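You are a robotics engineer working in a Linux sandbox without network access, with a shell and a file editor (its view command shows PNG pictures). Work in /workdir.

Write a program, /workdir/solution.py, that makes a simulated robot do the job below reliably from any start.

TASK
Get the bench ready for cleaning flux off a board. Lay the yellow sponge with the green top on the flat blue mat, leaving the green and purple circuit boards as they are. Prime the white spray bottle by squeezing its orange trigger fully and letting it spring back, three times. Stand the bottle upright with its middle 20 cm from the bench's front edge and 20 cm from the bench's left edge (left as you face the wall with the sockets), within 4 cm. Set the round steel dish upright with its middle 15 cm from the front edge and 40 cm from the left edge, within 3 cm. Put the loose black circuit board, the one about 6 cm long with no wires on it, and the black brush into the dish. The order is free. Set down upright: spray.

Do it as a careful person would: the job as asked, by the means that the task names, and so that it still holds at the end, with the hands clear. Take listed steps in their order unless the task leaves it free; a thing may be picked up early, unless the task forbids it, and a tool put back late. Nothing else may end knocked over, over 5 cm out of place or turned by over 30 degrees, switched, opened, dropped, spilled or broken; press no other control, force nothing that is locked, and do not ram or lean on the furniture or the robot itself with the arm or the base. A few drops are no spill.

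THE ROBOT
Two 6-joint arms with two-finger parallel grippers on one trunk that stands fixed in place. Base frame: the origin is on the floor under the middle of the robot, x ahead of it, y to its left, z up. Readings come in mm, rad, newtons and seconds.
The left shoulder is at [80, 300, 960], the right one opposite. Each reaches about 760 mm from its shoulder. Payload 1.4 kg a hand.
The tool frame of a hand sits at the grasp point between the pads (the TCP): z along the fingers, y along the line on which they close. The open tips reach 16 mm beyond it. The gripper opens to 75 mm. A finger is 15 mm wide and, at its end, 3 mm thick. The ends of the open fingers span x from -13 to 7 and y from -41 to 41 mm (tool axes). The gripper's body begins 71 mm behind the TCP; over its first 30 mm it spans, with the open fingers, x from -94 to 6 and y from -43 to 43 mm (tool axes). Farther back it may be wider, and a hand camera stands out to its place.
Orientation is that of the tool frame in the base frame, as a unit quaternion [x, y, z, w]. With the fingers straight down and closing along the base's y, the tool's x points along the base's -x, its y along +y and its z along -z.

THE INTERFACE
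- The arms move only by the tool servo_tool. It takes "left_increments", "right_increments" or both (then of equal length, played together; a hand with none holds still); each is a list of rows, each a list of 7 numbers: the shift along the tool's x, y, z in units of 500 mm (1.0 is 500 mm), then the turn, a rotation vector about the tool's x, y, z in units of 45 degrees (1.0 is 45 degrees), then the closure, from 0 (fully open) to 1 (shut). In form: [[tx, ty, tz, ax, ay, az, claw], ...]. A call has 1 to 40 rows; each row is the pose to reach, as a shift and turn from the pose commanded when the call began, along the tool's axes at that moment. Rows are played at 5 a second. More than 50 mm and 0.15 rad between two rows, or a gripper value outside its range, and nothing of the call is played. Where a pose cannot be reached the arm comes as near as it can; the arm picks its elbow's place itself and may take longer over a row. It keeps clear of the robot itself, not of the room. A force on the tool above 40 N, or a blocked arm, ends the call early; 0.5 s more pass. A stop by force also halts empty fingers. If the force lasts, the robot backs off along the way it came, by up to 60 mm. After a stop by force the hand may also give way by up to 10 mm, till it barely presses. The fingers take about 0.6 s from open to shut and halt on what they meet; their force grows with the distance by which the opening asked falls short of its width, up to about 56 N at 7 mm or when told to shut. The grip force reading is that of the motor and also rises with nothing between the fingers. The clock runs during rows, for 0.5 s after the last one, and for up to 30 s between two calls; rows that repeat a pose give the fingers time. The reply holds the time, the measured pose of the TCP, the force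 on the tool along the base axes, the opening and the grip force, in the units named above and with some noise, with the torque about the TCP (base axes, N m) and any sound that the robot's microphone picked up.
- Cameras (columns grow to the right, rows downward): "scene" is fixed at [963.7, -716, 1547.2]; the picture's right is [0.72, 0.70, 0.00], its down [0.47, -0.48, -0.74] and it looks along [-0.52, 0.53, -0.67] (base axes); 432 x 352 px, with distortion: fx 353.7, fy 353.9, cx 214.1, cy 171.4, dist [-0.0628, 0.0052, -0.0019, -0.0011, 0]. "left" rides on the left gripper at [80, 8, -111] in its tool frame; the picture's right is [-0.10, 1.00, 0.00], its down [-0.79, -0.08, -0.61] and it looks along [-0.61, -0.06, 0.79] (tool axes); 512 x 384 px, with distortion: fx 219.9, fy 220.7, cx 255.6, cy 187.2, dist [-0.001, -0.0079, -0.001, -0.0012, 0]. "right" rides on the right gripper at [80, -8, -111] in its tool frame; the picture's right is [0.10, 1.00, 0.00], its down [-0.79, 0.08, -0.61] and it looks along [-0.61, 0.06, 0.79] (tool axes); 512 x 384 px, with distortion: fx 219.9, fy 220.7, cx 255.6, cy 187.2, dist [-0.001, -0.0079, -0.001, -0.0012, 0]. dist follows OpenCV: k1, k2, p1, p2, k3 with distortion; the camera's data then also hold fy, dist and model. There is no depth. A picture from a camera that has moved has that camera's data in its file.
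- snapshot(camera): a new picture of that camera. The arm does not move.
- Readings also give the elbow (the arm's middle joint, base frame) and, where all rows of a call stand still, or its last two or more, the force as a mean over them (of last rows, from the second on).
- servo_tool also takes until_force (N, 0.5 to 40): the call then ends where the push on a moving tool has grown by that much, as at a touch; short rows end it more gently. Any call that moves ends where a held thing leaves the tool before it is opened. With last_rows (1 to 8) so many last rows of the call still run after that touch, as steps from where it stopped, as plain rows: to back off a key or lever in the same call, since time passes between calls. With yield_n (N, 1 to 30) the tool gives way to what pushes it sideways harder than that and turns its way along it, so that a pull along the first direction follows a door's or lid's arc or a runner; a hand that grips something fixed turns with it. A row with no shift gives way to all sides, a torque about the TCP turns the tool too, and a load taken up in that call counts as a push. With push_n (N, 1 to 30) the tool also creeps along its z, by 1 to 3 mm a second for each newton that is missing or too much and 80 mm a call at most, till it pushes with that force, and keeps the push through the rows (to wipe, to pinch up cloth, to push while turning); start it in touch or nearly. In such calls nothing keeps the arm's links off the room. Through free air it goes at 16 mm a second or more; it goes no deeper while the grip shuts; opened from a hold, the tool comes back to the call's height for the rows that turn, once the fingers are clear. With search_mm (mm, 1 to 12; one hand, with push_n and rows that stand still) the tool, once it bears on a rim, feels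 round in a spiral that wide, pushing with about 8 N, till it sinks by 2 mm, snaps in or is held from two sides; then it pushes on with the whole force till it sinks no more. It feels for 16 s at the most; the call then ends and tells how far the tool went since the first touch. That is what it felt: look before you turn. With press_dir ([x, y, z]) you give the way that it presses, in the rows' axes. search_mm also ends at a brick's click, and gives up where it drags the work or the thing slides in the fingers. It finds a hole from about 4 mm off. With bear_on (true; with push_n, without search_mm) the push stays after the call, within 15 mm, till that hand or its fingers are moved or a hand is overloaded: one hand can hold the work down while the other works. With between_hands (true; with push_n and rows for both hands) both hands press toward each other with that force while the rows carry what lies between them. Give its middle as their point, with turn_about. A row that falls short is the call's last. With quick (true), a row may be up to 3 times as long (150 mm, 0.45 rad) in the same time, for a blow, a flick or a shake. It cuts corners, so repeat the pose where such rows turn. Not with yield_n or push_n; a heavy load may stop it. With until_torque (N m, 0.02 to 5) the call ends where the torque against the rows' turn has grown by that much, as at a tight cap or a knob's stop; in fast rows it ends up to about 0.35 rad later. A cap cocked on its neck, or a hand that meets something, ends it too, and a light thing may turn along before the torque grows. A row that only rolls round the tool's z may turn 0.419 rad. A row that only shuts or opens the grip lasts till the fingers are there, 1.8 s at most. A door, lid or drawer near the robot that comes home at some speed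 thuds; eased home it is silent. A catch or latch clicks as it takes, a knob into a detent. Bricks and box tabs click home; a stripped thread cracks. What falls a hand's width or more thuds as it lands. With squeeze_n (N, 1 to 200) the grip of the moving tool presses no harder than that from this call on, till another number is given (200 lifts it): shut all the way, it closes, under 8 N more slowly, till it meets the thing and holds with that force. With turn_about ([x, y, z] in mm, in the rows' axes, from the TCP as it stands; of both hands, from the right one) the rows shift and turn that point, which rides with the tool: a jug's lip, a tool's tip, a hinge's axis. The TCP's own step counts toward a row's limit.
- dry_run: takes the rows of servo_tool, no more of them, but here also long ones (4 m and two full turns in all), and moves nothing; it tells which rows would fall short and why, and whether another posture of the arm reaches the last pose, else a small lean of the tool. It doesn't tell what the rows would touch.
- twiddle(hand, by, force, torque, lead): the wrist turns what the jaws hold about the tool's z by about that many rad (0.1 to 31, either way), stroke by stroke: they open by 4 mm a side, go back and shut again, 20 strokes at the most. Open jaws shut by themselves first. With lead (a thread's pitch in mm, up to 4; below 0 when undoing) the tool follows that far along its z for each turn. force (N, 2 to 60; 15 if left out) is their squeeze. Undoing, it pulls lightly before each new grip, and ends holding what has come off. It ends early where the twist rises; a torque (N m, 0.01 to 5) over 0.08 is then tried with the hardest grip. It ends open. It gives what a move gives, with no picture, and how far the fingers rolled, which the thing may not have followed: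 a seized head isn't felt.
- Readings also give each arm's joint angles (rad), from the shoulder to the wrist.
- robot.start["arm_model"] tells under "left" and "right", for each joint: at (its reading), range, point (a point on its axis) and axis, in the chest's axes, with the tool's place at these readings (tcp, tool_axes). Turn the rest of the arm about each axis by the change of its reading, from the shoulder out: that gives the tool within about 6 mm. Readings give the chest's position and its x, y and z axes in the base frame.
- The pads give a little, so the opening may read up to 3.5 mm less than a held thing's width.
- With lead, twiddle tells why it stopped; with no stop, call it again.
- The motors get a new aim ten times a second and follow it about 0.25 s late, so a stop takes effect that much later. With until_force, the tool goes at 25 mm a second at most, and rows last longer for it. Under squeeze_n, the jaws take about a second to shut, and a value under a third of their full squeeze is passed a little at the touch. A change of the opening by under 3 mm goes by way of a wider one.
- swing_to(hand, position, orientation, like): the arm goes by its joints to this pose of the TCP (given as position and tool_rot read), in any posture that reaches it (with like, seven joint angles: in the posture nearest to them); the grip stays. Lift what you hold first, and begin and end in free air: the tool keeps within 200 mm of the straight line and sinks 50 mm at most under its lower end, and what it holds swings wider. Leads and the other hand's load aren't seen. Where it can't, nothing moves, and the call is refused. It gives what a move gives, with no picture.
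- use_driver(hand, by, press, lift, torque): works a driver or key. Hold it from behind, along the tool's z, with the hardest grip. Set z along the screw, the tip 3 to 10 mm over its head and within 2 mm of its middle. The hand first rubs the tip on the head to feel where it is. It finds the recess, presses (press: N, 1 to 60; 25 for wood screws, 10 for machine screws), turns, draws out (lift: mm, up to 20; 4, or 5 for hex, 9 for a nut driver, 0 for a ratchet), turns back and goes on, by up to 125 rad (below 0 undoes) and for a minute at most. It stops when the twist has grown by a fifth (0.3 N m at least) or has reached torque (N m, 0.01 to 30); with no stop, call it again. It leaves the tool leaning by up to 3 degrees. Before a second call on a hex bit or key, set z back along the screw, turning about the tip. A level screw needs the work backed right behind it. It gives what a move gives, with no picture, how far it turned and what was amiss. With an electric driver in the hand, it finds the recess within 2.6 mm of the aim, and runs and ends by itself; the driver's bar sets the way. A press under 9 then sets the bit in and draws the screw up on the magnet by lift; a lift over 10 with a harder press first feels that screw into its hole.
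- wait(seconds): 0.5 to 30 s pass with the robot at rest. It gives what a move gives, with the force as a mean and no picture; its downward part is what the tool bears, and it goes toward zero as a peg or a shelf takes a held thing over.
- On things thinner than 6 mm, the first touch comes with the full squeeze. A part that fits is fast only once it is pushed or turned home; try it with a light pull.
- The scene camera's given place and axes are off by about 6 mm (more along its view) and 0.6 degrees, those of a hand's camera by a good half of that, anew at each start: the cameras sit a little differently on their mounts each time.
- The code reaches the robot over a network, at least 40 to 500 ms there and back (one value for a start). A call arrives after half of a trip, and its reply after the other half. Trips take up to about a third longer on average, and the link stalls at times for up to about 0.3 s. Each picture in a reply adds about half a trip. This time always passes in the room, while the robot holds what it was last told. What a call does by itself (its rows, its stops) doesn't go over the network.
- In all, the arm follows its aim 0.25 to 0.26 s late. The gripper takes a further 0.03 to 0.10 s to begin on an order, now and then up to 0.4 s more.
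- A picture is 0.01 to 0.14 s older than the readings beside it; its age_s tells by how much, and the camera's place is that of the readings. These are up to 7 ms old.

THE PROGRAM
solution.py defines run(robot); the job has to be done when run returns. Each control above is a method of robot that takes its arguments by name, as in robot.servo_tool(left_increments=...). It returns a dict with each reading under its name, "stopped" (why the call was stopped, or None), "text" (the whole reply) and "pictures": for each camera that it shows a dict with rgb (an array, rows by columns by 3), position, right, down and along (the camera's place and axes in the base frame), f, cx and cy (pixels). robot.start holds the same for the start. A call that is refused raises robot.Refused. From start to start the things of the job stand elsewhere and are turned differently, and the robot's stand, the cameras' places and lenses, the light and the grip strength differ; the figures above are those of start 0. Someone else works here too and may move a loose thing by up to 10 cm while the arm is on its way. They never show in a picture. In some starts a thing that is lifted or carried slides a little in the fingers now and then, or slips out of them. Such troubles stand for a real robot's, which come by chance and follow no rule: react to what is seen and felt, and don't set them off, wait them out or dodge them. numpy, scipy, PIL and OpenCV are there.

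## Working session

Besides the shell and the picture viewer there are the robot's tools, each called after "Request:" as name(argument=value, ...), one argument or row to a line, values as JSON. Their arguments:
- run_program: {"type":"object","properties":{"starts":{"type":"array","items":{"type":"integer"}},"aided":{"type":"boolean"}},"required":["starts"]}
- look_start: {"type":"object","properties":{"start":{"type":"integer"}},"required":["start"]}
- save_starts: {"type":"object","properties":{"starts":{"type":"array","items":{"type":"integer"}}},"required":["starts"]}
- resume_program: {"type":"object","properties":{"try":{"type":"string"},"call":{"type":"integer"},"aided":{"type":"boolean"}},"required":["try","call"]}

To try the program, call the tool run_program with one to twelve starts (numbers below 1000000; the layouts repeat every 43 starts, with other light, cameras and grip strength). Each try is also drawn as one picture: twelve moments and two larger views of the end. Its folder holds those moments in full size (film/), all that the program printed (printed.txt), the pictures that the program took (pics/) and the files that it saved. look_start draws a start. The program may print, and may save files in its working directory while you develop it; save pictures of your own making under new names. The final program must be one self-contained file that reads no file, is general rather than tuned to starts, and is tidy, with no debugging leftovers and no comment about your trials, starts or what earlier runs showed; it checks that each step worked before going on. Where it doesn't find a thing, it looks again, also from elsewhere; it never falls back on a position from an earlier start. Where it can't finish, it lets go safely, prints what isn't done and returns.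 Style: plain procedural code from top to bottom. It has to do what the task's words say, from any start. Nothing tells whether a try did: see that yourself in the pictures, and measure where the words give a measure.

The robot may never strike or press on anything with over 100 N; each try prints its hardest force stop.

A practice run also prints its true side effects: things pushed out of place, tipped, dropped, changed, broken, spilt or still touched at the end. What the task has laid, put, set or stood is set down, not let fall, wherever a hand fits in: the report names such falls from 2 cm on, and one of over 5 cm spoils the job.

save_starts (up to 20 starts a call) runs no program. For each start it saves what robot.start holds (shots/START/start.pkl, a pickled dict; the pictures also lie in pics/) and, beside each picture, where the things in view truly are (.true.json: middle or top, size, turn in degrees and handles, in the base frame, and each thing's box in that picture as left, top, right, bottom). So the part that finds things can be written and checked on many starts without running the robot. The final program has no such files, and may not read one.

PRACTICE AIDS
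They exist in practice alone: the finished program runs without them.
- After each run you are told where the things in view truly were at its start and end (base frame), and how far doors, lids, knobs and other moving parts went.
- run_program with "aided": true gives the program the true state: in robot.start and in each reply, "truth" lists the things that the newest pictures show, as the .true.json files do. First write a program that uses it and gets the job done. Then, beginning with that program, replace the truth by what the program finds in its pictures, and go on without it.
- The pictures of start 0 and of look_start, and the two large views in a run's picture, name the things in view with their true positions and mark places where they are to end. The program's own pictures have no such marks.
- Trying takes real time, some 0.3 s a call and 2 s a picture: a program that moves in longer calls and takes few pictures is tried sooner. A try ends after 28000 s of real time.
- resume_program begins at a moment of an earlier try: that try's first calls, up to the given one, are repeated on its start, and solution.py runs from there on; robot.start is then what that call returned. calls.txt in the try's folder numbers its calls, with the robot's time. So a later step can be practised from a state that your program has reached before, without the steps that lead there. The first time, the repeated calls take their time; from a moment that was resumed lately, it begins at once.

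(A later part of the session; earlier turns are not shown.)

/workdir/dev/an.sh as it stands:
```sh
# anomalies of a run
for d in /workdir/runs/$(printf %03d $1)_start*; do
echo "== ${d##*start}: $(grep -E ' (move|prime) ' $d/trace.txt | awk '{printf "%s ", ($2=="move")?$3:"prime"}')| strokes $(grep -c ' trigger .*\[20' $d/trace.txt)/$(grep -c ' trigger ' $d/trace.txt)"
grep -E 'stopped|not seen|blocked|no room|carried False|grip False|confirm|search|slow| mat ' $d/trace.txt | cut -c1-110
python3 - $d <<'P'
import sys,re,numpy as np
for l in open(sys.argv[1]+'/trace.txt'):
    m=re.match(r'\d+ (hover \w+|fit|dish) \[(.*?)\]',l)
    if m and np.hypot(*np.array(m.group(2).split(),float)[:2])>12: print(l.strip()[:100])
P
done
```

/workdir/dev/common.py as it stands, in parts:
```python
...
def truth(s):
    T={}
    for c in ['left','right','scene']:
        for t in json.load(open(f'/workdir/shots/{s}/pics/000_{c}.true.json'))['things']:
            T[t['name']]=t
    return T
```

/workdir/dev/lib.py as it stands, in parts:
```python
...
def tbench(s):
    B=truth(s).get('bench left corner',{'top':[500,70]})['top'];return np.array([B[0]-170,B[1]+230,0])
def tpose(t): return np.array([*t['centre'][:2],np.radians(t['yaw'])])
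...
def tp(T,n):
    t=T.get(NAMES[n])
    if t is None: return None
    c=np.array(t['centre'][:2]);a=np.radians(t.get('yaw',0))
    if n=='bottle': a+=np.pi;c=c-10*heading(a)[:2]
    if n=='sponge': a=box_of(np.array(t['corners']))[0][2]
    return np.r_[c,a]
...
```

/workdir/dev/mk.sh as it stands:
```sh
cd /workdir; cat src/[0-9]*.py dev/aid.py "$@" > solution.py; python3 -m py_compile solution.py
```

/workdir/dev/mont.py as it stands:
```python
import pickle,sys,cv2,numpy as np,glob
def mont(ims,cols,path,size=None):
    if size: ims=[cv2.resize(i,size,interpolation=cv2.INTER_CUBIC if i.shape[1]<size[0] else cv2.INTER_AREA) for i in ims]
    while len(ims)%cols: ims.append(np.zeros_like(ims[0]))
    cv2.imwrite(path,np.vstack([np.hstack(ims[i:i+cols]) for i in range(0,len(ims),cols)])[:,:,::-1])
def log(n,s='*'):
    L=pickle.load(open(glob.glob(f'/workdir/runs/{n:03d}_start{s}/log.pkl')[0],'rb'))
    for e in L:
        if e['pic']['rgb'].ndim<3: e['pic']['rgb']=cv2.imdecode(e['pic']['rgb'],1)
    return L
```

View /workdir/runs/029_start30/film.png

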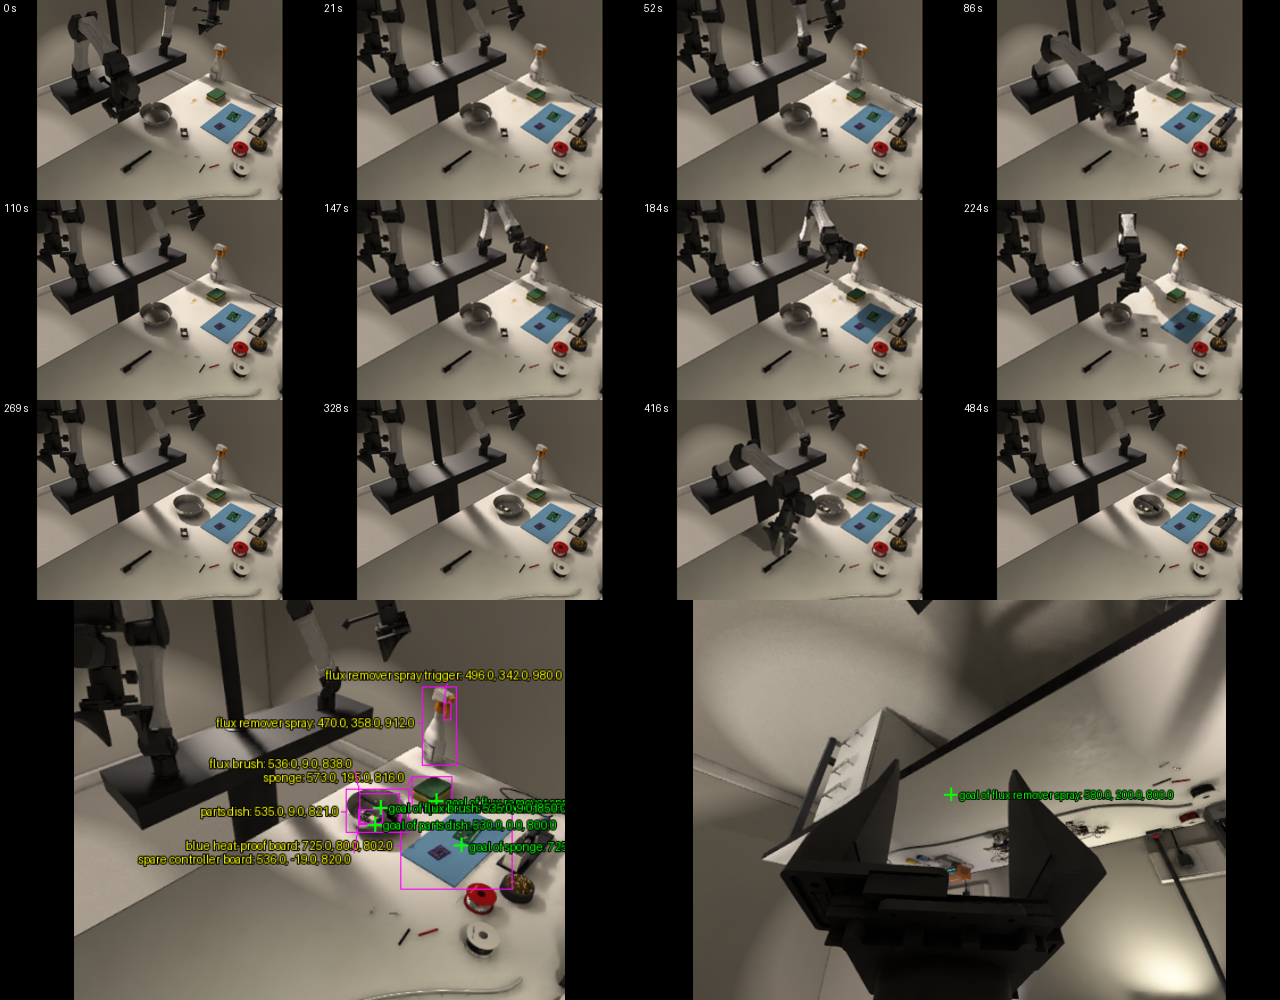

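View /workdir/runs/029_start37/film.png

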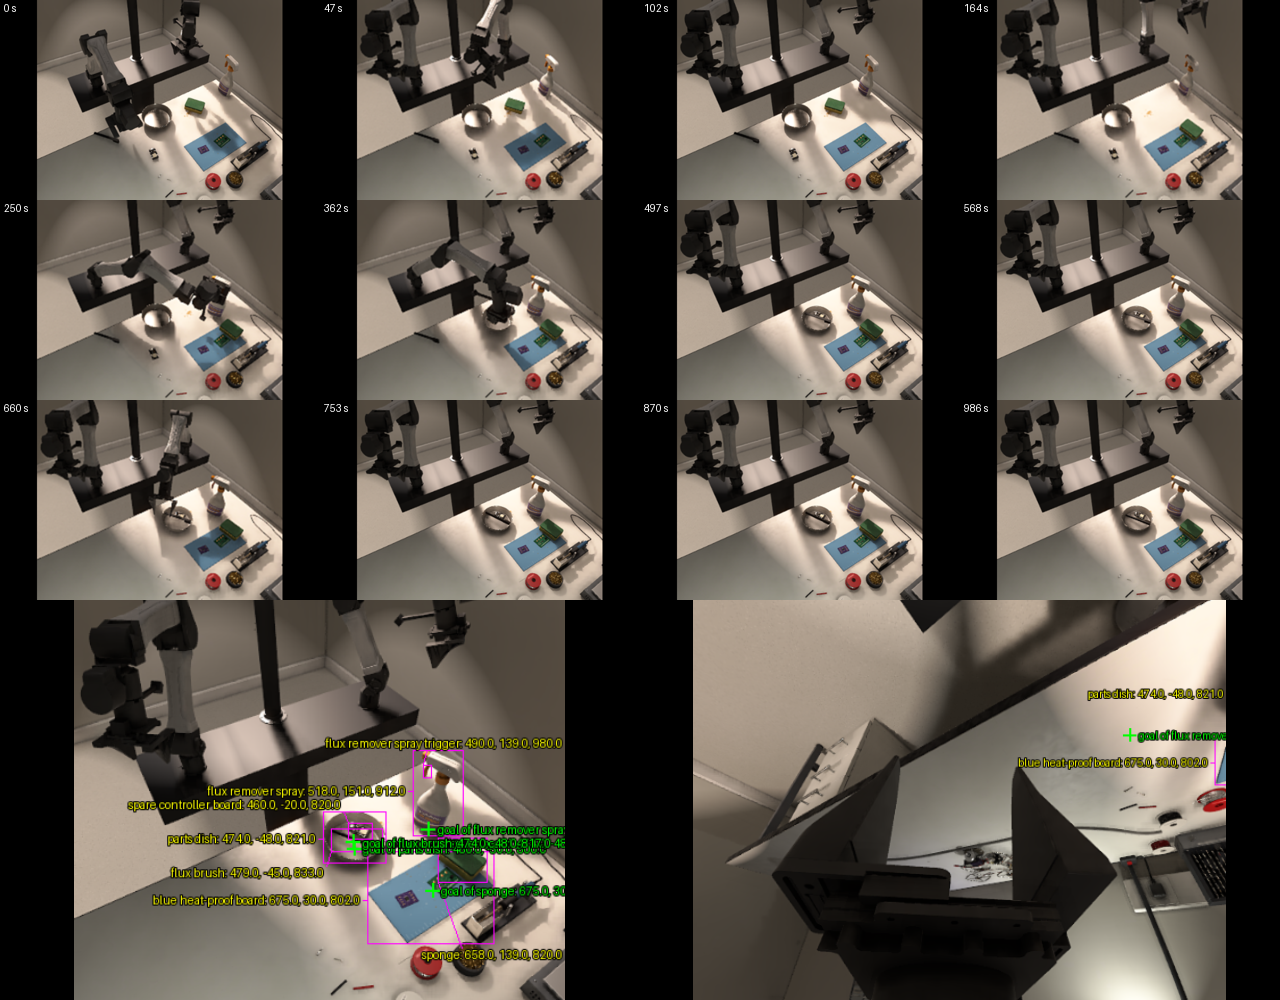

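View /workdir/runs/029_start40/film.png

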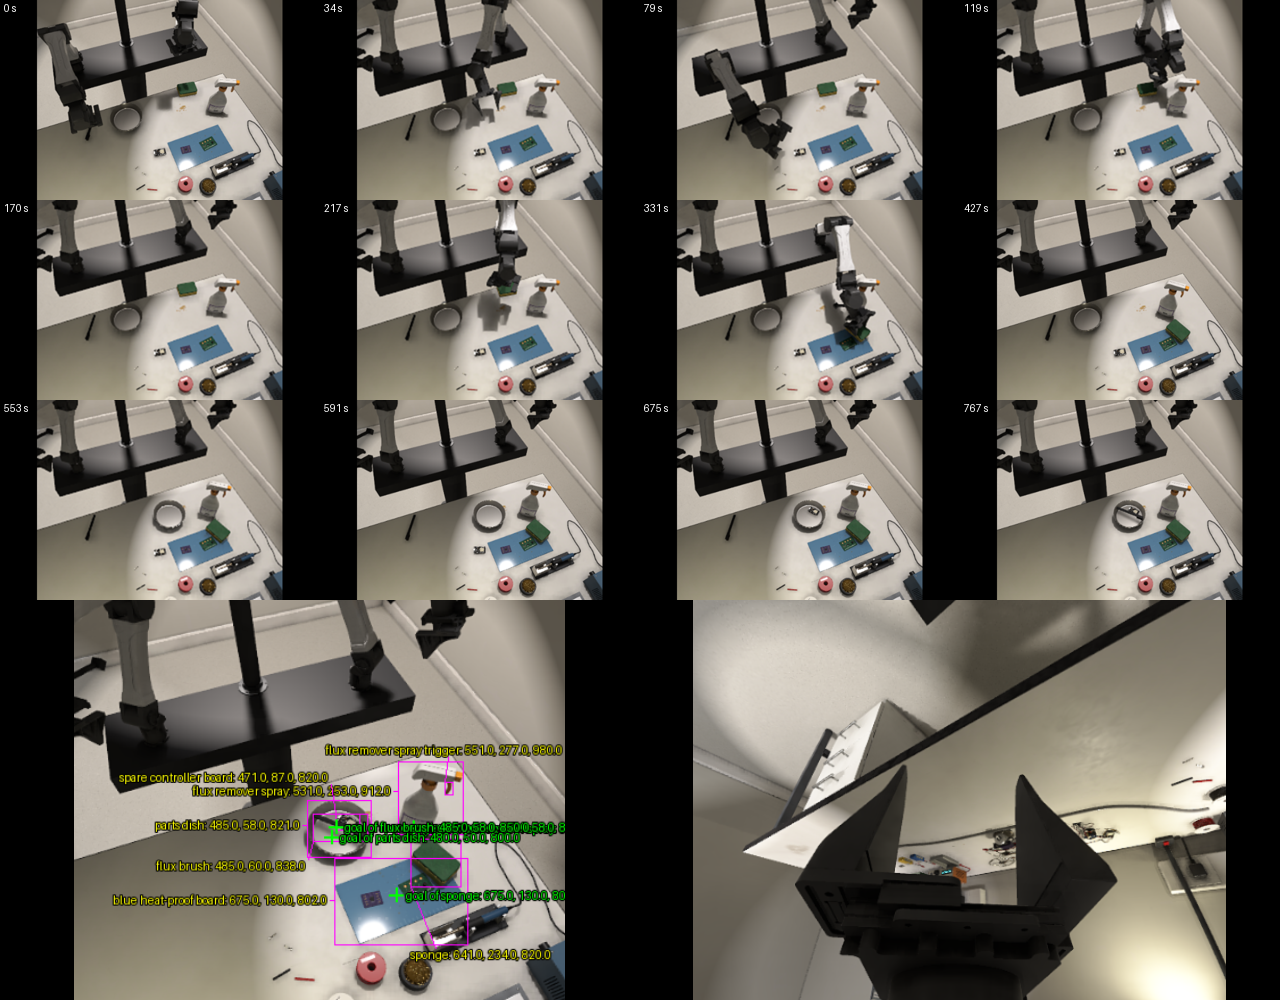

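```bash
cd /workdir; cp solution.py /workdir/dev/solution_v1.py; ls runs/029_start37 runs/029_start37/pics | head -40; ls runs/029_start37/pics | wc -l; head -c 900 runs/029_start37/calls.txt; cat dev/plan.py; cat dev/fake.py | head -70
```

```text
runs/029_start37:
calls.txt
film
film.png
pics
printed.txt
solution.py

runs/029_start37/pics:
000_left.json
000_left.png
000_right.json
000_right.png
000_scene.json
000_scene.png
004_scene.json
004_scene.png
005_scene.json
005_scene.png
006_left.json
006_left.png
010_left.json
010_left.png
012_left.json
012_left.png
015_left.json
015_left.png
017_left.json
017_left.png
020_left.json
020_left.png
022_left.json
022_left.png
024_left.json
024_left.png
027_left.json
027_left.png
031_right.json
031_right.png
035_right.json
242
1 3.8 s servo_tool
2 7.0 s servo_tool
3 7.1 s snapshot
4 8.2 s snapshot
5 16.1 s snapshot
6 23.7 s servo_tool
7 23.8 s snapshot
8 28.6 s servo_tool
9 28.6 s snapshot
10 34.0 s servo_tool
11 34.1 s snapshot
12 36.9 s servo_tool
13 37.0 s snapshot
14 39.4 s servo_tool
15 39.5 s snapshot
16 41.9 s servo_tool
17 41.9 s snapshot
18 44.4 s servo_tool
19 44.4 s snapshot
20 46.9 s servo_tool
21 46.9 s snapshot
22 53.6 s servo_tool
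23 54.3 s servo_tool
24 54.4 s snapshot
25 63.4 s servo_tool
26 64.7 s servo_tool
27 64.8 s snapshot
28 68.8 s servo_tool
29 68.9 s snapshot
30 72.7 s servo_tool
31 72.7 s snapshot
32 76.0 s servo_tool
33 76.0 s snapshot
34 78.7 s servo_tool
35 78.7 s snapshot
36 81.3 s servo_tool
37 81.4 s snapshot
38 86.3 s servo_tool
39 86.3 s snapshot
40 89.6 s servo_tool
41 89.6 s snapshot
42 94.5 s servo_tool
43 94.5 s snapshot
44 102.2 s snapshot
45 113.8 s servo_tool
46 115.5 s
def rots(axis, a):
    return Rot.from_rotvec(np.outer(a, np.eye(3)[axis])).as_matrix()

def chain(hand, Q):
    Q = np.atleast_2d(Q); s = SIDE[hand]
    A = rots(2, s * Q[:, 0])
    j2 = root(hand) + A[:, :, 0] * 20.0
    j3 = j2 + (A @ rots(1, Q[:, 1]))[:, :, 2] * UPPER
    j4 = j3 + (A @ rots(1, Q[:, 1] + Q[:, 2] - FORE_BEND))[:, :, 2] * FORE
    L = A @ rots(1, Q[:, 1] + Q[:, 2] + Q[:, 3] - np.pi)
    w = j4 - L[:, :, 2] * WRIST
    R = L @ rots(0, -s * (Q[:, 4] - np.pi / 2)) @ rots(2, -s * Q[:, 5]) @ DOWN
    return w + R @ TOOL, R, j2, j3, j4, w, L

def hand_balls(width):
    b = []
    for s in (-1, 1):
        y = s * width / 2
        b += [(-3, y + 2 * s, 9, 8), (-6, y + 4 * s, -8, 12), (-12, y + 7 * s, -28, 17), (-8, y + 11 * s, -58, 18), (-38, y + 9 * s, -55, 18), (-70, y + 9 * s, -72, 22)]
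    b += [(x, y, -88, 22) for x in (-12, -44, -76) for y in (-28, 0, 28)]
    b += [(-44, 0, -125, 36), (80, 0, -113, 20), (45, 0, -125, 12), (10, 0, -135, 12)]
    return np.array(b, float)

def balls(hand, Q, width, load=None):
    p, R, j2, j3, j4, w, L = chain(hand, Q)
    hb = hand_balls(width)
    if load is not None: hb = np.vstack([hb, load])
    pts = p[:, None] + hb[:, :3] @ R.transpose(0, 2, 1)
    arm = [w, w + 48 * L[:, :, 0], (w + j4) / 2, j4] + [j4 + (j3 - j4) * k / 5 for k in range(1, 6)]
    return np.concatenate([pts, np.stack(arm, 1)], 1), np.r_[hb[:, 3], np.full(len(arm), 42.0)]

def clearance(hand, Q, width, obst, load=None):
    P, r = balls(hand, Q, width, load)
    d = P[..., 2] - 800.0
    d = np.minimum(d, np.maximum(P[..., 0] - 170.0, P[..., 2] - 915.0))
    for x, y, rad, z0, z1 in obst:
        a = np.hypot(P[..., 0] - x, P[..., 1] - y) - rad
        b = np.maximum(P[..., 2] - z1, z0 - P[..., 2])
        d = np.minimum(d, np.hypot(np.maximum(a, 0), np.maximum(b, 0)) + np.minimum(np.maximum(a, b), 0))
    return (d - r).min(1)

def route(hand, qa, qb, width, obst, load=None, margin=30.0):
    ca, cb = clearance(hand, [qa, qb], width, obst, load)
    def free(a, b):
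        Q = np.linspace(a, b, int(np.abs(b - a).max() / 0.03) + 2)
        need = np.minimum(margin, np.minimum(ca - 1 + 150 * np.abs(Q - qa).max(1), cb - 1 + 150 * np.abs(Q - qb).max(1)))
        return (clearance(hand, Q, width, obst, load) >= need).all()
    if free(qa, qb): return [qa, qb]
    rng = np.random.default_rng(0)
    trees = [[[qa]], [[qb]]]
    for k in range(1500):
        mine, other = trees[k % 2], trees[1 - k % 2]
        path = mine[rng.integers(len(mine))]
        q = np.clip(path[-1] + rng.normal(0, 0.3, 6), np.maximum(Q_LOW + 0.03, [-1.4, -1, 0.45, -2, 0, -3]), np.minimum(Q_HIGH - 0.03, [1.4, 3, 2.7, 2, 4, 3]))
        if not free(path[-1], q): continue
        mine.append(path + [q])
        near = min(other, key=lambda t: np.abs(t[-1] - q).sum())
        if free(q, near[-1]):
            full = mine[-1] + near[::-1]
            full = full[::-1] if k % 2 else full
            out, i = [full[0]], 0
            while i < len(full) - 1:
                i = next(j for j in range(len(full) - 1, i, -1) if j == i + 1 or free(full[i], full[j]))
                out.append(full[i])
            return out
    return None

def go(hand, p, R, obst, grip=None, load=None):
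    qa = ik(hand, *S["cmd"][hand])[0]; qb, sp, mg = ik(hand, p, R)
    if sp < 0 or mg < 0: print("unreachable", p, sp, mg, qb); return None
    way = route(hand, qa, qb, 75, obst, load)
    if way is None: print("no route"); return None
    poses = []
    for a, b in zip(way, way[1:]):
        n = 1
        while True:
            P, Rs = chain(hand, np.linspace(a, b, n + 1))[:2]
            if np.linalg.norm(np.diff(P, axis=0), axis=1).max() < 45 and Rot.from_matrix(Rs[:-1].transpose(0, 2, 1) @ Rs[1:]).magnitude().max() < 0.14: break
            n += 1
        poses += list(zip(P[1:], Rs[1:])) + [(P[-1], Rs[-1])]
    return play(hand, poses, grip)

def park_pose(hand):
    s = SIDE[hand]
    return np.array([200.0, -s * 420, 1060]), aim(-s * 0.7, 0.35)

def tr(r=None):
    return {t["name"]: t for t in (r or S["last"])["truth"]}

def true_obst(T):
    o = []
    for n, rad, top in [("flux remover spray", 55, 1025), ("parts dish", 76, 842), ("sponge", 55, 832)]:
        if n in T: o.append((*T[n]["centre"][:2], rad, 800, top))
    return o
import sys,time; sys.path.insert(0,'/workdir'); sys.path.insert(0,'/workdir/dev')
import solution as s, common
class F:
    def __init__(self,n): self.start=common.load(n); self.start['truth']=list(common.truth(n).values())
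    def servo_tool(self,**k):
        for a,rows in k.items():
            if a.endswith('increments'): print(a,len(rows),end='; ')
        return dict(self.start)
    def snapshot(self,camera): return dict(self.start)
s.dump=lambda:None
t=time.time(); s.run(F(int(sys.argv[1]))); print(time.time()-t)
```

Request:
save_starts(
  starts=[30,31,32,33,34,35,36,37,38,39,40,41],
)

```text
shots/30: start.pkl, pics/000_scene.true.json, pics/000_right.true.json, pics/000_left.true.json
shots/31: start.pkl, pics/000_scene.true.json, pics/000_right.true.json, pics/000_left.true.json
shots/32: start.pkl, pics/000_scene.true.json, pics/000_right.true.json, pics/000_left.true.json
shots/33: start.pkl, pics/000_scene.true.json, pics/000_right.true.json, pics/000_left.true.json
shots/34: start.pkl, pics/000_scene.true.json, pics/000_right.true.json, pics/000_left.true.json
shots/35: start.pkl, pics/000_scene.true.json, pics/000_right.true.json, pics/000_left.true.json
shots/36: start.pkl, pics/000_scene.true.json, pics/000_right.true.json, pics/000_left.true.json
shots/37: start.pkl, pics/000_scene.true.json, pics/000_right.true.json, pics/000_left.true.json
shots/38: start.pkl, pics/000_scene.true.json, pics/000_right.true.json, pics/000_left.true.json
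shots/39: start.pkl, pics/000_scene.true.json, pics/000_right.true.json, pics/000_left.true.json
shots/40: start.pkl, pics/000_scene.true.json, pics/000_right.true.json, pics/000_left.true.json
shots/41: start.pkl, pics/000_scene.true.json, pics/000_right.true.json, pics/000_left.true.json
```

```bash
cd /workdir; sh dev/mk.sh; ls shots | sort -n | tr '\n' ' '; for f in t2 t3 t4 t4b; do echo "--- $f"; head -50 dev/$f.py; done; cat dev/common.py
```

```text
0 1 2 3 4 5 6 7 8 9 10 11 12 13 14 15 16 17 18 19 20 21 22 23 24 25 26 27 28 29 30 31 32 33 34 35 36 37 38 39 40 41 --- t2
from lib import *
import lib
for s in map(int,sys.argv[1:]):
    true_world(s);line=[f'{s:2d}'];S['seen']=set(S['things'])
    def shift(P):
        global t
        g=P['grip'];path=P['path'];m=P['name'];note(m,P['goal'])
        line.append(f"{m[:3]}{'' if finished(m) else '*'} {P['hand'][0]} c{P['cost']:.1f} t{np.arccos(-g['R'][2,2]):.1f} w{g['width']} h{path[1].max():.0f}"+(f" {time.time()-t:.0f}s" if time.time()-t>8 else ''))
        if m=='sponge' and finished(m): line[-1]+=f" cov{share(P['goal']):.2f}"
        return True
    def prime(hand,grip):
        S['squeezes']=3;line.append(f"P {hand[0]}{taking_cost('bottle',hand,grip):.1f}");return True
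    lib.shift=shift;lib.prime=prime
    for k in range(14):
        t=time.time()
        jobs = sorted([job for job in JOBS if not finished(job)], key=lambda job: job != S["urgent"])
        unfinished = [name for name in MOVABLE if name in jobs]
        if not (any(attempt(job, unfinished, False) for job in jobs) or any(attempt(job, MOVABLE, True) for job in jobs)): break
    print(" | ".join(line),jobs or '',flush=True)
--- t3
from lib import *
def lowered(v,dz): return dict(v,place=v['place']-dz*UP)
for s in (0,2,7,12,17,24):
    L=log(11,s);n=0
    for a,b in zip(L,L[1:]):
        if a['name']==b['name']!='scene' and a['tag']==b['tag'] and a['tag'] in('bottle','priming','sponge'):
            ta,tb=[tp({t['name']:t for t in e['truth']},'bottle') for e in (a,b)]
            if ta is None or tb is None or np.abs(ta-tb).max()>0.01: continue
            vs=[restore(a),restore(b)];p,R,_=true_chain(b['name'],vs[1]['q']);f=R[:,2]*[1,1,0];f/=np.linalg.norm(f);l=np.cross(UP,f)
            E=lambda x:np.r_[(x-ta)[:2]@f[:2],(x-ta)[:2]@l[:2],np.degrees(wrap(x[2]-ta[2]))].round(1)
            fs=[locate('bottle',v,ta,30) for v in vs]
            if None in fs: continue
            ms=[]
            for v in vs:
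                ms.append((v,matcher('bottle',v,colour_of('bottle',v),fs[0][0]),v['place'].copy()))
            def tot(x,which):
                r=0
                for k in which:
                    v,m,pl=ms[k];v['place']=pl-x[3]*UP;r+=m(x[:3])
                return -r
            out=''
            for which in ((0,1),(1,)):
                x0=np.r_[fs[0][0],0];r=minimize(tot,x0,args=(which,),method='Nelder-Mead',options={'initial_simplex':x0+np.vstack([np.zeros(4),np.diag([3,3,.1,2])]),'maxfev':250})
                out+=f' {E(r.x[:3])} dz{r.x[3]:.1f}'
            print(s,a['name'][0],a['tag'][:3],f't{np.arccos(-R[2,2]):.1f} side{abs(np.sin(np.arctan2(f[1],f[0])-ta[2])):.1f}',E(fs[0][0]),E(fs[1][0]),'|',out,flush=True);n+=1
            if n>3: break
--- t4
from lib import *
class Rb: pass
for s in map(int,sys.argv[1:]):
    r=Rb();r.start=load(s);begin(r);T=truth(s);t=tp(T,'bottle');line=f'{s} {t} z{r.start["left_position"][2]:.0f}'
    for c in ('scene','left','right'):
        f=locate('bottle',make_view(c,r.start['pictures'][c]))
        line+=f' | {c} '+('-' if f is None else f'{perr("bottle",f[0],t).round()} {f[1]:.2f}')
    S['things']['bottle']=t
    print(line,[round(float(clearance(h,joints(h)))) for h in SIDE],flush=True)
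--- t4b
from lib import *
class Rb: pass
r=Rb();r.start=load(0);begin(r)
place, axes = S["mount"]["right"];sight = axes @ [0, -0.4, 1] / np.hypot(0.4, 1)
best=[]
rng=np.random.default_rng(0)
for k in range(40000):
    Rl=aim(rng.uniform(-1.5,0),rng.uniform(.6,1.6));pl=rng.uniform([300,-100,1080],[600,200,1250]);ql,room=solve('left',pl,Rl)
    if room<10 or cramped(ql): continue
    R=aim(rng.uniform(0,1.5),rng.uniform(.6,2));spot=pl+Rl@[-20,0,-25];eye=spot-220*(R@sight);q,room=solve('right',eye-R@place,R)
    if room<10 or cramped(q) or (eye-R@place)[2]<1050: continue
    best.append((abs((R@sight)@Rl[:,1]),ql.round(3).tolist(),q.round(3).tolist(),pl,eye-R@place))
for b in sorted(best,key=lambda b:-b[0])[:3]: print(b)
import pickle, json, glob, numpy as np, cv2
def load(s): return pickle.load(open(f'/workdir/shots/{s}/start.pkl','rb'))
def truth(s):
    T={}
    for c in ['left','right','scene']:
        for t in json.load(open(f'/workdir/shots/{s}/pics/000_{c}.true.json'))['things']:
            T[t['name']]=t
    return T
```

Request:
run_program(
  starts=[30,37,40],
  aided=true,
)

```text
start 30: the program ran to its end; ended at 573 s after 227 calls; force stops 0; side effects: none; picture: runs/031_start30/film.png
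truly, at the start (base frame, mm): sponge middle [573.0, 195.0, 816.0]; blue heat-proof board middle [725.0, 80.0, 802.0], turned -90.0 degrees; flux remover spray middle [461.0, 361.0, 912.0], turned 159.0 degrees; flux remover spray trigger middle [489.0, 350.0, 980.0], turned to -0.0 degrees (shut 0.0, open 20.0); bench left corner top [550.0, 170.0, 800.0], turned -90.0 degrees; parts dish middle [474.0, -152.0, 821.0], turned -87.0 degrees; spare controller board middle [631.0, -132.0, 806.0], turned 137.0 degrees; flux brush middle [611.0, -369.0, 805.0], turned -86.0 degrees; black shrink sleeve middle [795.0, -220.0, 802.0], turned 10.0 degrees; red shrink sleeve middle [820.0, -180.0, 802.0], turned -25.0 degrees
truly, at the end (base frame, mm): sponge middle [573.0, 195.0, 816.0]; blue heat-proof board middle [725.0, 80.0, 802.0], turned -90.0 degrees; flux remover spray middle [477.0, -347.0, 912.0], turned 150.0 degrees; flux remover spray trigger middle [503.0, -362.0, 980.0], turned to -0.0 degrees (shut 0.0, open 20.0); bench left corner top [550.0, 170.0, 800.0], turned -90.0 degrees; parts dish middle [535.0, 8.0, 821.0], turned -79.0 degrees; spare controller board middle [536.0, -18.0, 820.0], turned -178.0 degrees; flux brush middle [536.0, 9.0, 837.0], turned 0.0 degrees
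truly, parts that move: flux remover spray trigger turns from 0 (shut) to 20 (open) degrees: -0 at the start, -0 to 20 on the way, -0 at the end; station heat dial turns from -80 (shut) to 80 (open) degrees: -80 at the start, -80 to -80 on the way, -80 at the end
Not done: laying the sponge on the mat; standing the bottle at its place.

start 37: the program ran to its end; ended at 444 s after 225 calls; force stops 0; side effects: none; picture: runs/031_start37/film.png
truly, at the start (base frame, mm): sponge middle [444.0, 88.0, 816.0]; blue heat-proof board middle [675.0, 30.0, 802.0], turned -90.0 degrees; flux remover spray middle [431.0, 309.0, 912.0], turned -9.0 degrees; flux remover spray trigger middle [400.0, 314.0, 980.0], turned to -0.0 degrees (shut 0.0, open 20.0); bench left corner top [500.0, 120.0, 800.0], turned -90.0 degrees; parts dish middle [411.0, -125.0, 821.0], turned -46.0 degrees; spare controller board middle [569.0, -236.0, 806.0], turned 170.0 degrees; flux brush middle [381.0, -381.0, 805.0], turned 36.0 degrees; black shrink sleeve middle [745.0, -270.0, 802.0], turned 10.0 degrees; purple pasted board middle [665.0, -35.0, 806.0], turned -98.0 degrees; red shrink sleeve middle [770.0, -230.0, 802.0], turned -25.0 degrees
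truly, at the end (base frame, mm): sponge middle [658.0, 137.0, 820.0]; blue heat-proof board middle [675.0, 30.0, 802.0], turned -90.0 degrees; flux remover spray middle [514.0, 152.0, 912.0], turned 6.0 degrees; flux remover spray trigger middle [484.0, 149.0, 980.0], turned to -0.0 degrees (shut 0.0, open 20.0); bench left corner top [500.0, 120.0, 800.0], turned -90.0 degrees; parts dish middle [487.0, -42.0, 821.0], turned -45.0 degrees; spare controller board middle [469.0, -16.0, 820.0], turned -150.0 degrees; flux brush middle [486.0, -41.0, 838.0], turned 40.0 degrees
truly, parts that move: flux remover spray trigger turns from 0 (shut) to 20 (open) degrees: -0 at the start, -0 to 20 on the way, -0 at the end; station power key slides from 0 (shut) to 2 (open) mm: -0 at the start, -0 to -0 on the way, -0 at the end; station heat dial turns from -80 (shut) to 80 (open) degrees: -80 at the start, -80 to -80 on the way, -80 at the end
All done.

start 40: the program ran to its end; ended at 651 s after 270 calls; force stops 0; side effects: none; picture: runs/031_start40/film.png
truly, at the start (base frame, mm): sponge middle [370.0, 205.0, 816.0]; blue heat-proof board middle [675.0, 130.0, 802.0], turned -90.0 degrees; flux remover spray middle [525.0, 297.0, 912.0], turned -119.0 degrees; flux remover spray trigger middle [540.0, 324.0, 980.0], turned to -0.0 degrees (shut 0.0, open 20.0); bench left corner top [500.0, 220.0, 800.0], turned -90.0 degrees; parts dish middle [430.0, -136.0, 821.0], turned -167.0 degrees; spare controller board middle [636.0, -47.0, 806.0], turned -99.0 degrees; flux brush middle [408.0, -307.0, 805.0], turned -25.0 degrees; black shrink sleeve middle [745.0, -170.0, 802.0], turned 10.0 degrees; red shrink sleeve middle [770.0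, -130.0, 802.0], turned -25.0 degrees
truly, at the end (base frame, mm): sponge middle [646.0, 237.0, 820.0]; blue heat-proof board middle [675.0, 130.0, 802.0], turned -90.0 degrees; flux remover spray middle [533.0, 247.0, 912.0], turned -131.0 degrees; flux remover spray trigger middle [554.0, 270.0, 980.0], turned to -0.0 degrees (shut 0.0, open 20.0); bench left corner top [500.0, 220.0, 800.0], turned -90.0 degrees; parts dish middle [482.0, 59.0, 821.0], turned -161.0 degrees; spare controller board middle [470.0, 64.0, 820.0], turned -109.0 degrees; flux brush middle [484.0, 66.0, 831.0], turned 71.0 degrees
truly, parts that move: flux remover spray trigger turns from 0 (shut) to 20 (open) degrees: -0 at the start, -0 to 20 on the way, -0 at the end; station heat dial turns from -80 (shut) to 80 (open) degrees: -80 at the start, -80 to -80 on the way, -80 at the end; station power key slides from 0 (shut) to 2 (open) mm: -0 at the start, -0 to -0 on the way, -0 at the end
All done.
```

```bash
cd /workdir; sh dev/an.sh 31; grep -E ' (move|prime|check) ' runs/031_start30/trace.txt runs/031_start40/trace.txt -h | cut -c1-170; cd dev; timeout 500 python3 t2.py 30 37 40; python3 - <<'EOF'
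from lib import *
for s in range(42):
    T=truth(s);b=tbench(s);m=tpose(T['blue heat-proof board'])
    print(s,b[:2],'mat',(m-b)[:2],round(np.degrees(m[2])),*[f"{n} {tp(T,n)[:2].round().astype(int)} {np.degrees(tp(T,n)[2]):.0f}" for n in ('sponge','bottle','dish','board','brush') if tp(T,n) is not None])
EOF
```

```text
== 30: prime dish bottle bottle board brush | strokes 3/3
== 37: sponge bottle prime dish board brush | strokes 3/3
== 40: sponge sponge sponge sponge bottle prime dish board board brush | strokes 3/3
121 not seen sponge
132 confirm sponge
153 not seen sponge
164 confirm sponge
193 not seen sponge
202 confirm sponge
487 blocked [ 0.2 -1.9 -8.6]
8 check bottle [-25.  26.] z912 t0 | dish [-16.   7.] z821 t0 | board [-13.   6.] z806 t0 | brush [-14.   3.] z805 t7 | sponge [-20.  17.] z816 tNone
109 check bottle [1. 2.] z912 t0 | dish [-4.  2.] z821 t0 | board [-1. -0.] z806 t0 | brush [-5.  2.] z805 t7 | sponge [-2.  5.] z816 tNone
109 prime left 1.35
196 check bottle [2. 2.] z912 t0 | dish [-4.  2.] z821 t0 | board [-1.  0.] z806 t0 | brush [-5.  2.] z805 t7 | sponge [-3.  5.] z816 tNone
196 move dish left [ 469.6 -149.5    0.1] [527.8   1.9   0. ] 0.01 0.30 3 30.00
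265 check bottle [3. 1.] z912 t0 | dish [-2.  0.] z821 t0 | board [-1. -0.] z806 t0 | brush [-5.  2.] z805 t7 | sponge [-3.  4.] z816 tNone
265 move bottle left [460.4 365.3  11.7] [ 467.9 -163.2    5.2] 6.96 1.00 22 71.00
340 check bottle [-3. -2.] z912 t0 | dish [-2.  0.] z821 t0 | board [-2.  0.] z806 t0 | brush [-5.  2.] z805 t7 | sponge [-3.  4.] z816 tNone
340 move bottle right [ 465.8 -158.6   -1. ] [ 468.1 -343.2    5.8] 5.65 1.00 22 33.00
404 check bottle [-0.  2.] z912 t0 | dish [-2.  0.] z821 t0 | board [-1. -0.] z806 t0 | brush [-5.  1.] z805 t7 | sponge [-2.  5.] z816 tNone
404 move board right [ 630.  -132.1    2.4] [533.2 -21.9   3.1] 1.98 0.70 52 58.00
465 check bottle [-0.  2.] z912 t0 | dish [-2.  0.] z821 t0 | board unseen | board [-2. -6.] z820 t0 | brush [-5.  2.] z805 t7 | sponge [-2.  4.] z816 tNone
474 move brush right [ 605.8 -367.3    4.8] [534.    6.4   0. ] 4.18 0.87 9 58.00
554 check bottle [-0.  3.] z912 t0 | dish [-5.  1.] z821 t0 | board unseen | board [-6.  3.] z820 t0 | brush unseen | brush [-6.  1.] z837 t7 | sponge [-2.  5.] z816 tNon
7 check bottle [-3. 11.] z912 t0 | dish [-6.  6.] z821 t0 | board [0. 7.] z806 t0 | brush [-6.  5.] z805 t7 | sponge [-6.  9.] z816 tNone
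99 check bottle [-3.  5.] z912 t0 | dish [-5.  3.] z821 t0 | board [-0.  4.] z806 t0 | brush [-5.  3.] z805 t7 | sponge [-5.  4.] z816 tNone
99 move sponge left [365.1 209.    1.4] [648.6 245.1   3.3] 5.53 0.55 64 38.00
132 check bottle [-3.  5.] z912 t0 | dish [-5.  3.] z821 t0 | board [-0.  4.] z806 t0 | brush [-5.  3.] z805 t7 | sponge [-6.  0.] z816 tNone
145 move sponge left [365.  208.3   1.4] [648.6 245.1   3.3] 6.52 0.55 64 38.00
164 check bottle [-2.  5.] z912 t0 | dish [-5.  3.] z821 t0 | board [-0.  4.] z806 t0 | brush [-5.  3.] z805 t7 | sponge [-5.  3.] z816 tNone
176 move sponge left [364.9 208.4   1.4] [648.6 245.1   0.2] 6.14 0.55 64 29.00
202 check bottle [-3.  5.] z912 t0 | dish [-5.  3.] z821 t0 | board [-0.  4.] z806 t0 | brush [-5.  3.] z805 t7 | sponge [-5.  7.] z816 tNone
215 move sponge left [365.3 209.5   1.4] [644.6 245.1   3.5] 6.68 0.87 64 70.00
284 check bottle [-2.  5.] z912 t0 | dish [-5.  3.] z821 t0 | board [-0.  4.] z806 t0 | brush [-5.  3.] z805 t7 | sponge [3. 5.] z820 tNone
284 move bottle left [517.8 293.4   1.1] [514.5 242.7   0.8] 1.63 1.00 22 33.00
341 check bottle [-3.  4.] z912 t0 | dish [-5.  3.] z821 t0 | board [-0.  4.] z806 t0 | brush [-5.  3.] z805 t7 | sponge [3. 5.] z820 tNone
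341 prime left 1.50
409 check bottle [-2.  4.] z912 t0 | dish [-5.  3.] z821 t0 | board [-0.  4.] z806 t0 | brush [-5.  3.] z805 t7 | sponge [3. 5.] z820 tNone
409 move dish left [ 424.8 -133.2    0.3] [476.9  54.7   0.3] 0.00 0.30 3 30.00
467 check bottle [-1.  4.] z912 t0 | dish [-5.  3.] z821 t0 | board [-0.  4.] z806 t0 | brush [-6.  3.] z805 t7 | sponge [3. 5.] z820 tNone
467 move board right [635.9 -43.2   1.4] [457.3  86.2   0.7] 2.30 0.80 29 58.00
497 check bottle [-1.  4.] z912 t0 | dish [-5.  3.] z821 t0 | board [-2.  7.] z806 t0 | brush [-5.  3.] z805 t7 | sponge [3. 5.] z820 tNone
497 move board right [634.  -39.6   1.4] [448.1  73.1   1.2] 3.01 0.70 52 58.00
550 check bottle [-1.  4.] z912 t0 | dish [-6.  5.] z821 t0 | board unseen | board [-22.  10.] z820 t0 | brush [-6.  3.] z805 t7 | sponge [3. 5.] z820 tNone
562 move brush right [ 402.3 -303.9    5.8] [477.1  62.    1.2] 5.79 0.40 9 58.00
632 check bottle [-2.  4.] z912 t0 | dish [-4.  7.] z821 t0 | board unseen | board [-4.  2.] z820 t0 | brush unseen | brush [-3.  5.] z831 t18 | sponge [3. 5.] z820 tNone
30 | P l0.4 | dis l c0.0 t0.3 w3 h30 | boa r c1.9 t0.7 w52 h58 | bru r c1.9 t0.8 w9 h58 ['sponge', 'bottle']
37 | spo l c4.8 t0.7 w64 h29 cov0.77 | bot l c1.6 t0.6 w22 h33 | P r0.0 | dis l c0.0 t0.3 w3 h39 | boa r c0.5 t0.4 w29 h58 | bru r c0.2 t0.2 w9 h58 
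40 | spo l c5.4 t0.6 w64 h48 cov0.76 | bot l c1.6 t1.0 w22 h33 | P l0.0 | dis l c0.0 t0.3 w3 h30 | boa r c2.4 t0.8 w29 h58 | bru r c0.6 t0.4 w9 h58 
0 [380. 300.] mat [ 345. -320.] -90 sponge [513  57] 45 bottle [630 253] 52 dish [ 473 -199] 140 board [ 611 -364] -51 brush [ 524 -516] -134
1 [330. 400.] mat [ 345. -320.] -90 sponge [386  40] -23 bottle [547 324] 151 dish [ 469 -127] -130 board [ 555 -333] 78 brush [ 450 -417] 105
2 [330 300] mat [ 345. -320.] -90 sponge [525  63] -13 bottle [435 209] 179 dish [ 459 -210] 130 board [ 633 -193] -21 brush [ 498 -402] 15
3 [330. 300.] mat [ 345. -320.] -90 sponge [399 -77] -49 bottle [469 261] 263 dish [ 482 -259] -82 board [ 599 -238] -91 brush [ 505 -459] -104
4 [380. 400.] mat [ 345. -320.] -90 sponge [432 173] -48 bottle [530 306] 125 dish [535 -70] -10 board [ 721 -115] 107 brush [ 440 -328] 7
5 [380. 400.] mat [ 345. -320.] -90 sponge [544 121] -66 bottle [619 312] 69 dish [ 432 -316] 91 board [ 584 -117] 81 brush [ 576 -426] 73
6 [330. 350.] mat [ 345. -320.] -90 sponge [369 -20] -4 bottle [496 180] 186 dish [ 438 -185] -177 board [ 613 -178] 99 brush [ 580 -359] 117
7 [330. 400.] mat [ 345. -320.] -90 sponge [445 123] 84 bottle [440 295] 280 dish [ 413 -163] -1 board [ 566 -312] 72 brush [ 475 -411] 85
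8 [330. 350.] mat [ 345. -320.] -90 sponge [502  27] -49 bottle [498 218] 33 dish [ 462 -153] 164 board [ 573 -311] 23 brush [ 401 -469] 35
9 [330. 350.] mat [ 345. -320.] -90 sponge [461 -27] 16 bottle [395 214] 195 dish [ 435 -262] -160 board [ 577 -264] 92 brush [ 507 -518] 16
10 [280. 300.] mat [ 345. -320.] -90 sponge [434 -45] -66 bottle [408 163] 161 dish [ 364 -241] -75 board [ 553 -326] 129 brush [ 504 -324] -92
11 [330. 350.] mat [ 345. -320.] -90 sponge [400  87] -49 bottle [555 245] 92 dish [ 414 -254] 153 board [ 599 -323] -154 brush [ 476 -427] -155
12 [330. 400.] mat [ 345. -320.] -90 sponge [364  74] 3 bottle [517 260] 78 dish [ 472 -190] -175 board [675 -93] 66 brush [ 457 -428] -134
13 [380. 400.] mat [ 345. -320.] -90 sponge [500 179] 21 bottle [473 300] 121 dish [ 443 -110] -102 board [ 612 -262] -46 brush [ 610 -403] -115
14 [330. 400.] mat [ 345. -320.] -90 sponge [361 132] -78 bottle [437 293] 89 dish [ 412 -134] -129 board [ 579 -154] 119 brush [ 512 -404] 88
15 [380. 400.] mat [ 345. -320.] -90 sponge [428 201] 6 bottle [419 331] 66 dish [ 442 -300] 169 board [ 640 -160] 55 brush [ 629 -356] 81
16 [380. 400.] mat [ 353. -335.] 87 sponge [539  37] 46 bottle [476 291] 2 dish [ 478 -280] -85 board [ 645 -326] -174 brush [ 586 -378] 95
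17 [380. 400.] mat [ 345. -320.] -90 sponge [533 206] 10 bottle [429 335] 177 dish [467 -82] -105 board [ 653 -261] 115 brush [ 427 -383] -130
18 [380. 350.] mat [ 341. -368.] 92 sponge [529 -13] -80 bottle [506 219] 86 dish [ 504 -197] -133 board [ 643 -220] -74 brush [ 543 -428] -179
19 [380. 400.] mat [ 345. -320.] -90 sponge [459 142] -3 bottle [636 354] 164 dish [ 432 -116] 93 board [ 633 -191] 81 brush [ 414 -287] -89
20 [280. 400.] mat [ 345. -320.] -90 sponge [310  76] -81 bottle [477 340] 118 dish [415 -97] -5 board [ 545 -117] -78 brush [ 356 -261] -49
21 [280. 400.] mat [ 345. -320.] -90 sponge [463 115] 69 bottle [427 334] 340 dish [370 -77] 147 board [ 555 -261] 7 brush [ 515 -440] -93
22 [380. 350.] mat [ 351. -278.] 90 sponge [557 -10] 35 bottle [591 237] 255 dish [ 518 -238] 47 board [ 711 -132] -47 brush [ 452 -423] 153
23 [330. 300.] mat [ 345. -320.] -90 sponge [479  -6] -2 bottle [593 241] 73 dish [ 436 -167] -86 board [ 548 -404] -165 brush [ 509 -312] -137
24 [380. 300.] mat [ 345. -320.] -90 sponge [546  44] -39 bottle [557 159] 8 dish [ 481 -225] 22 board [ 625 -238] 10 brush [ 568 -438] -36
25 [330. 400.] mat [ 345. -320.] -90 sponge [454 152] -40 bottle [436 259] 354 dish [ 457 -128] -78 board [ 606 -256] 78 brush [ 569 -416] 81
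26 [330. 350.] mat [ 345. -320.] -90 sponge [519  33] 51 bottle [562 275] 177 dish [ 428 -168] -57 board [ 576 -379] 72 brush [ 442 -394] 73
27 [330. 450.] mat [ 345. -320.] -90 sponge [409  88] 80 bottle [482 404] 167 dish [ 394 -236] -11 board [ 569 -161] -93 brush [ 444 -415] 39
28 [330. 350.] mat [ 345. -320.] -90 sponge [401  85] -61 bottle [420 245] 250 dish [ 430 -217] -168 board [ 569 -273] 28 brush [ 548 -403] 10
29 [380. 400.] mat [ 345. -320.] -90 sponge [451  87] -90 bottle [520 339] 62 dish [ 456 -115] -54 board [ 610 -277] -112 brush [ 433 -410] -104
30 [380. 400.] mat [ 345. -320.] -90 sponge [573 195] 89 bottle [452 365] 339 dish [ 474 -152] -87 board [ 631 -132] 137 brush [ 611 -369] -86
31 [380. 400.] mat [ 345. -320.] -90 sponge [426 202] -78 bottle [585 266] 14 dish [ 485 -158] 176 board [ 582 -285] -145 brush [ 459 -400] 50
32 [330. 400.] mat [ 345. -320.] -90 sponge [378 185] 0 bottle [478 348] 25 dish [ 399 -101] -113 board [ 655 -117] -158 brush [ 536 -314] 7
33 [330. 300.] mat [ 345. -360.] 92 sponge [384 119] 45 bottle [557 215] 316 dish [ 469 -169] 161 board [ 677 -215] 17 brush [ 510 -464] -157
34 [380. 400.] mat [ 319. -403.] -85 sponge [438 246] -16 bottle [616 239] 300 dish [ 500 -200] -90 board [ 653 -303] 179 brush [ 585 -462] 120
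35 [380. 400.] mat [ 345. -320.] -90 sponge [433 176] -39 bottle [465 293] 135 dish [ 492 -238] 119 board [ 636 -216] 3 brush [ 517 -430] -47
36 [280. 400.] mat [ 345. -320.] -90 sponge [425 192] 1 bottle [470 333] 221 dish [351 -65] 58 board [ 477 -214] 80 brush [ 339 -306] 14
37 [330. 350.] mat [ 345. -320.] -90 sponge [444  88] 35 bottle [441 307] 171 dish [ 411 -125] -46 board [ 569 -236] 170 brush [ 381 -381] 36
38 [330. 400.] mat [ 345. -320.] -90 sponge [531 154] 79 bottle [529 320] 194 dish [ 430 -128] 165 board [ 572 -167] 3 brush [ 549 -292] -170
39 [330. 350.] mat [ 345. -320.] -90 sponge [502  72] 73 bottle [543 226] 147 dish [ 467 -135] 161 board [ 601 -384] -170 brush [ 513 -545] 70
40 [330. 450.] mat [ 345. -320.] -90 sponge [370 205] 82 bottle [520 288] 61 dish [ 430 -136] -167 board [636 -47] -99 brush [ 408 -307] -25
41 [330. 550.] mat [ 345. -320.] -90 sponge [391 281] -53 bottle [382 480] 282 dish [460  28] 158 board [ 584 -188] -80 brush [ 588 -297] -106
```

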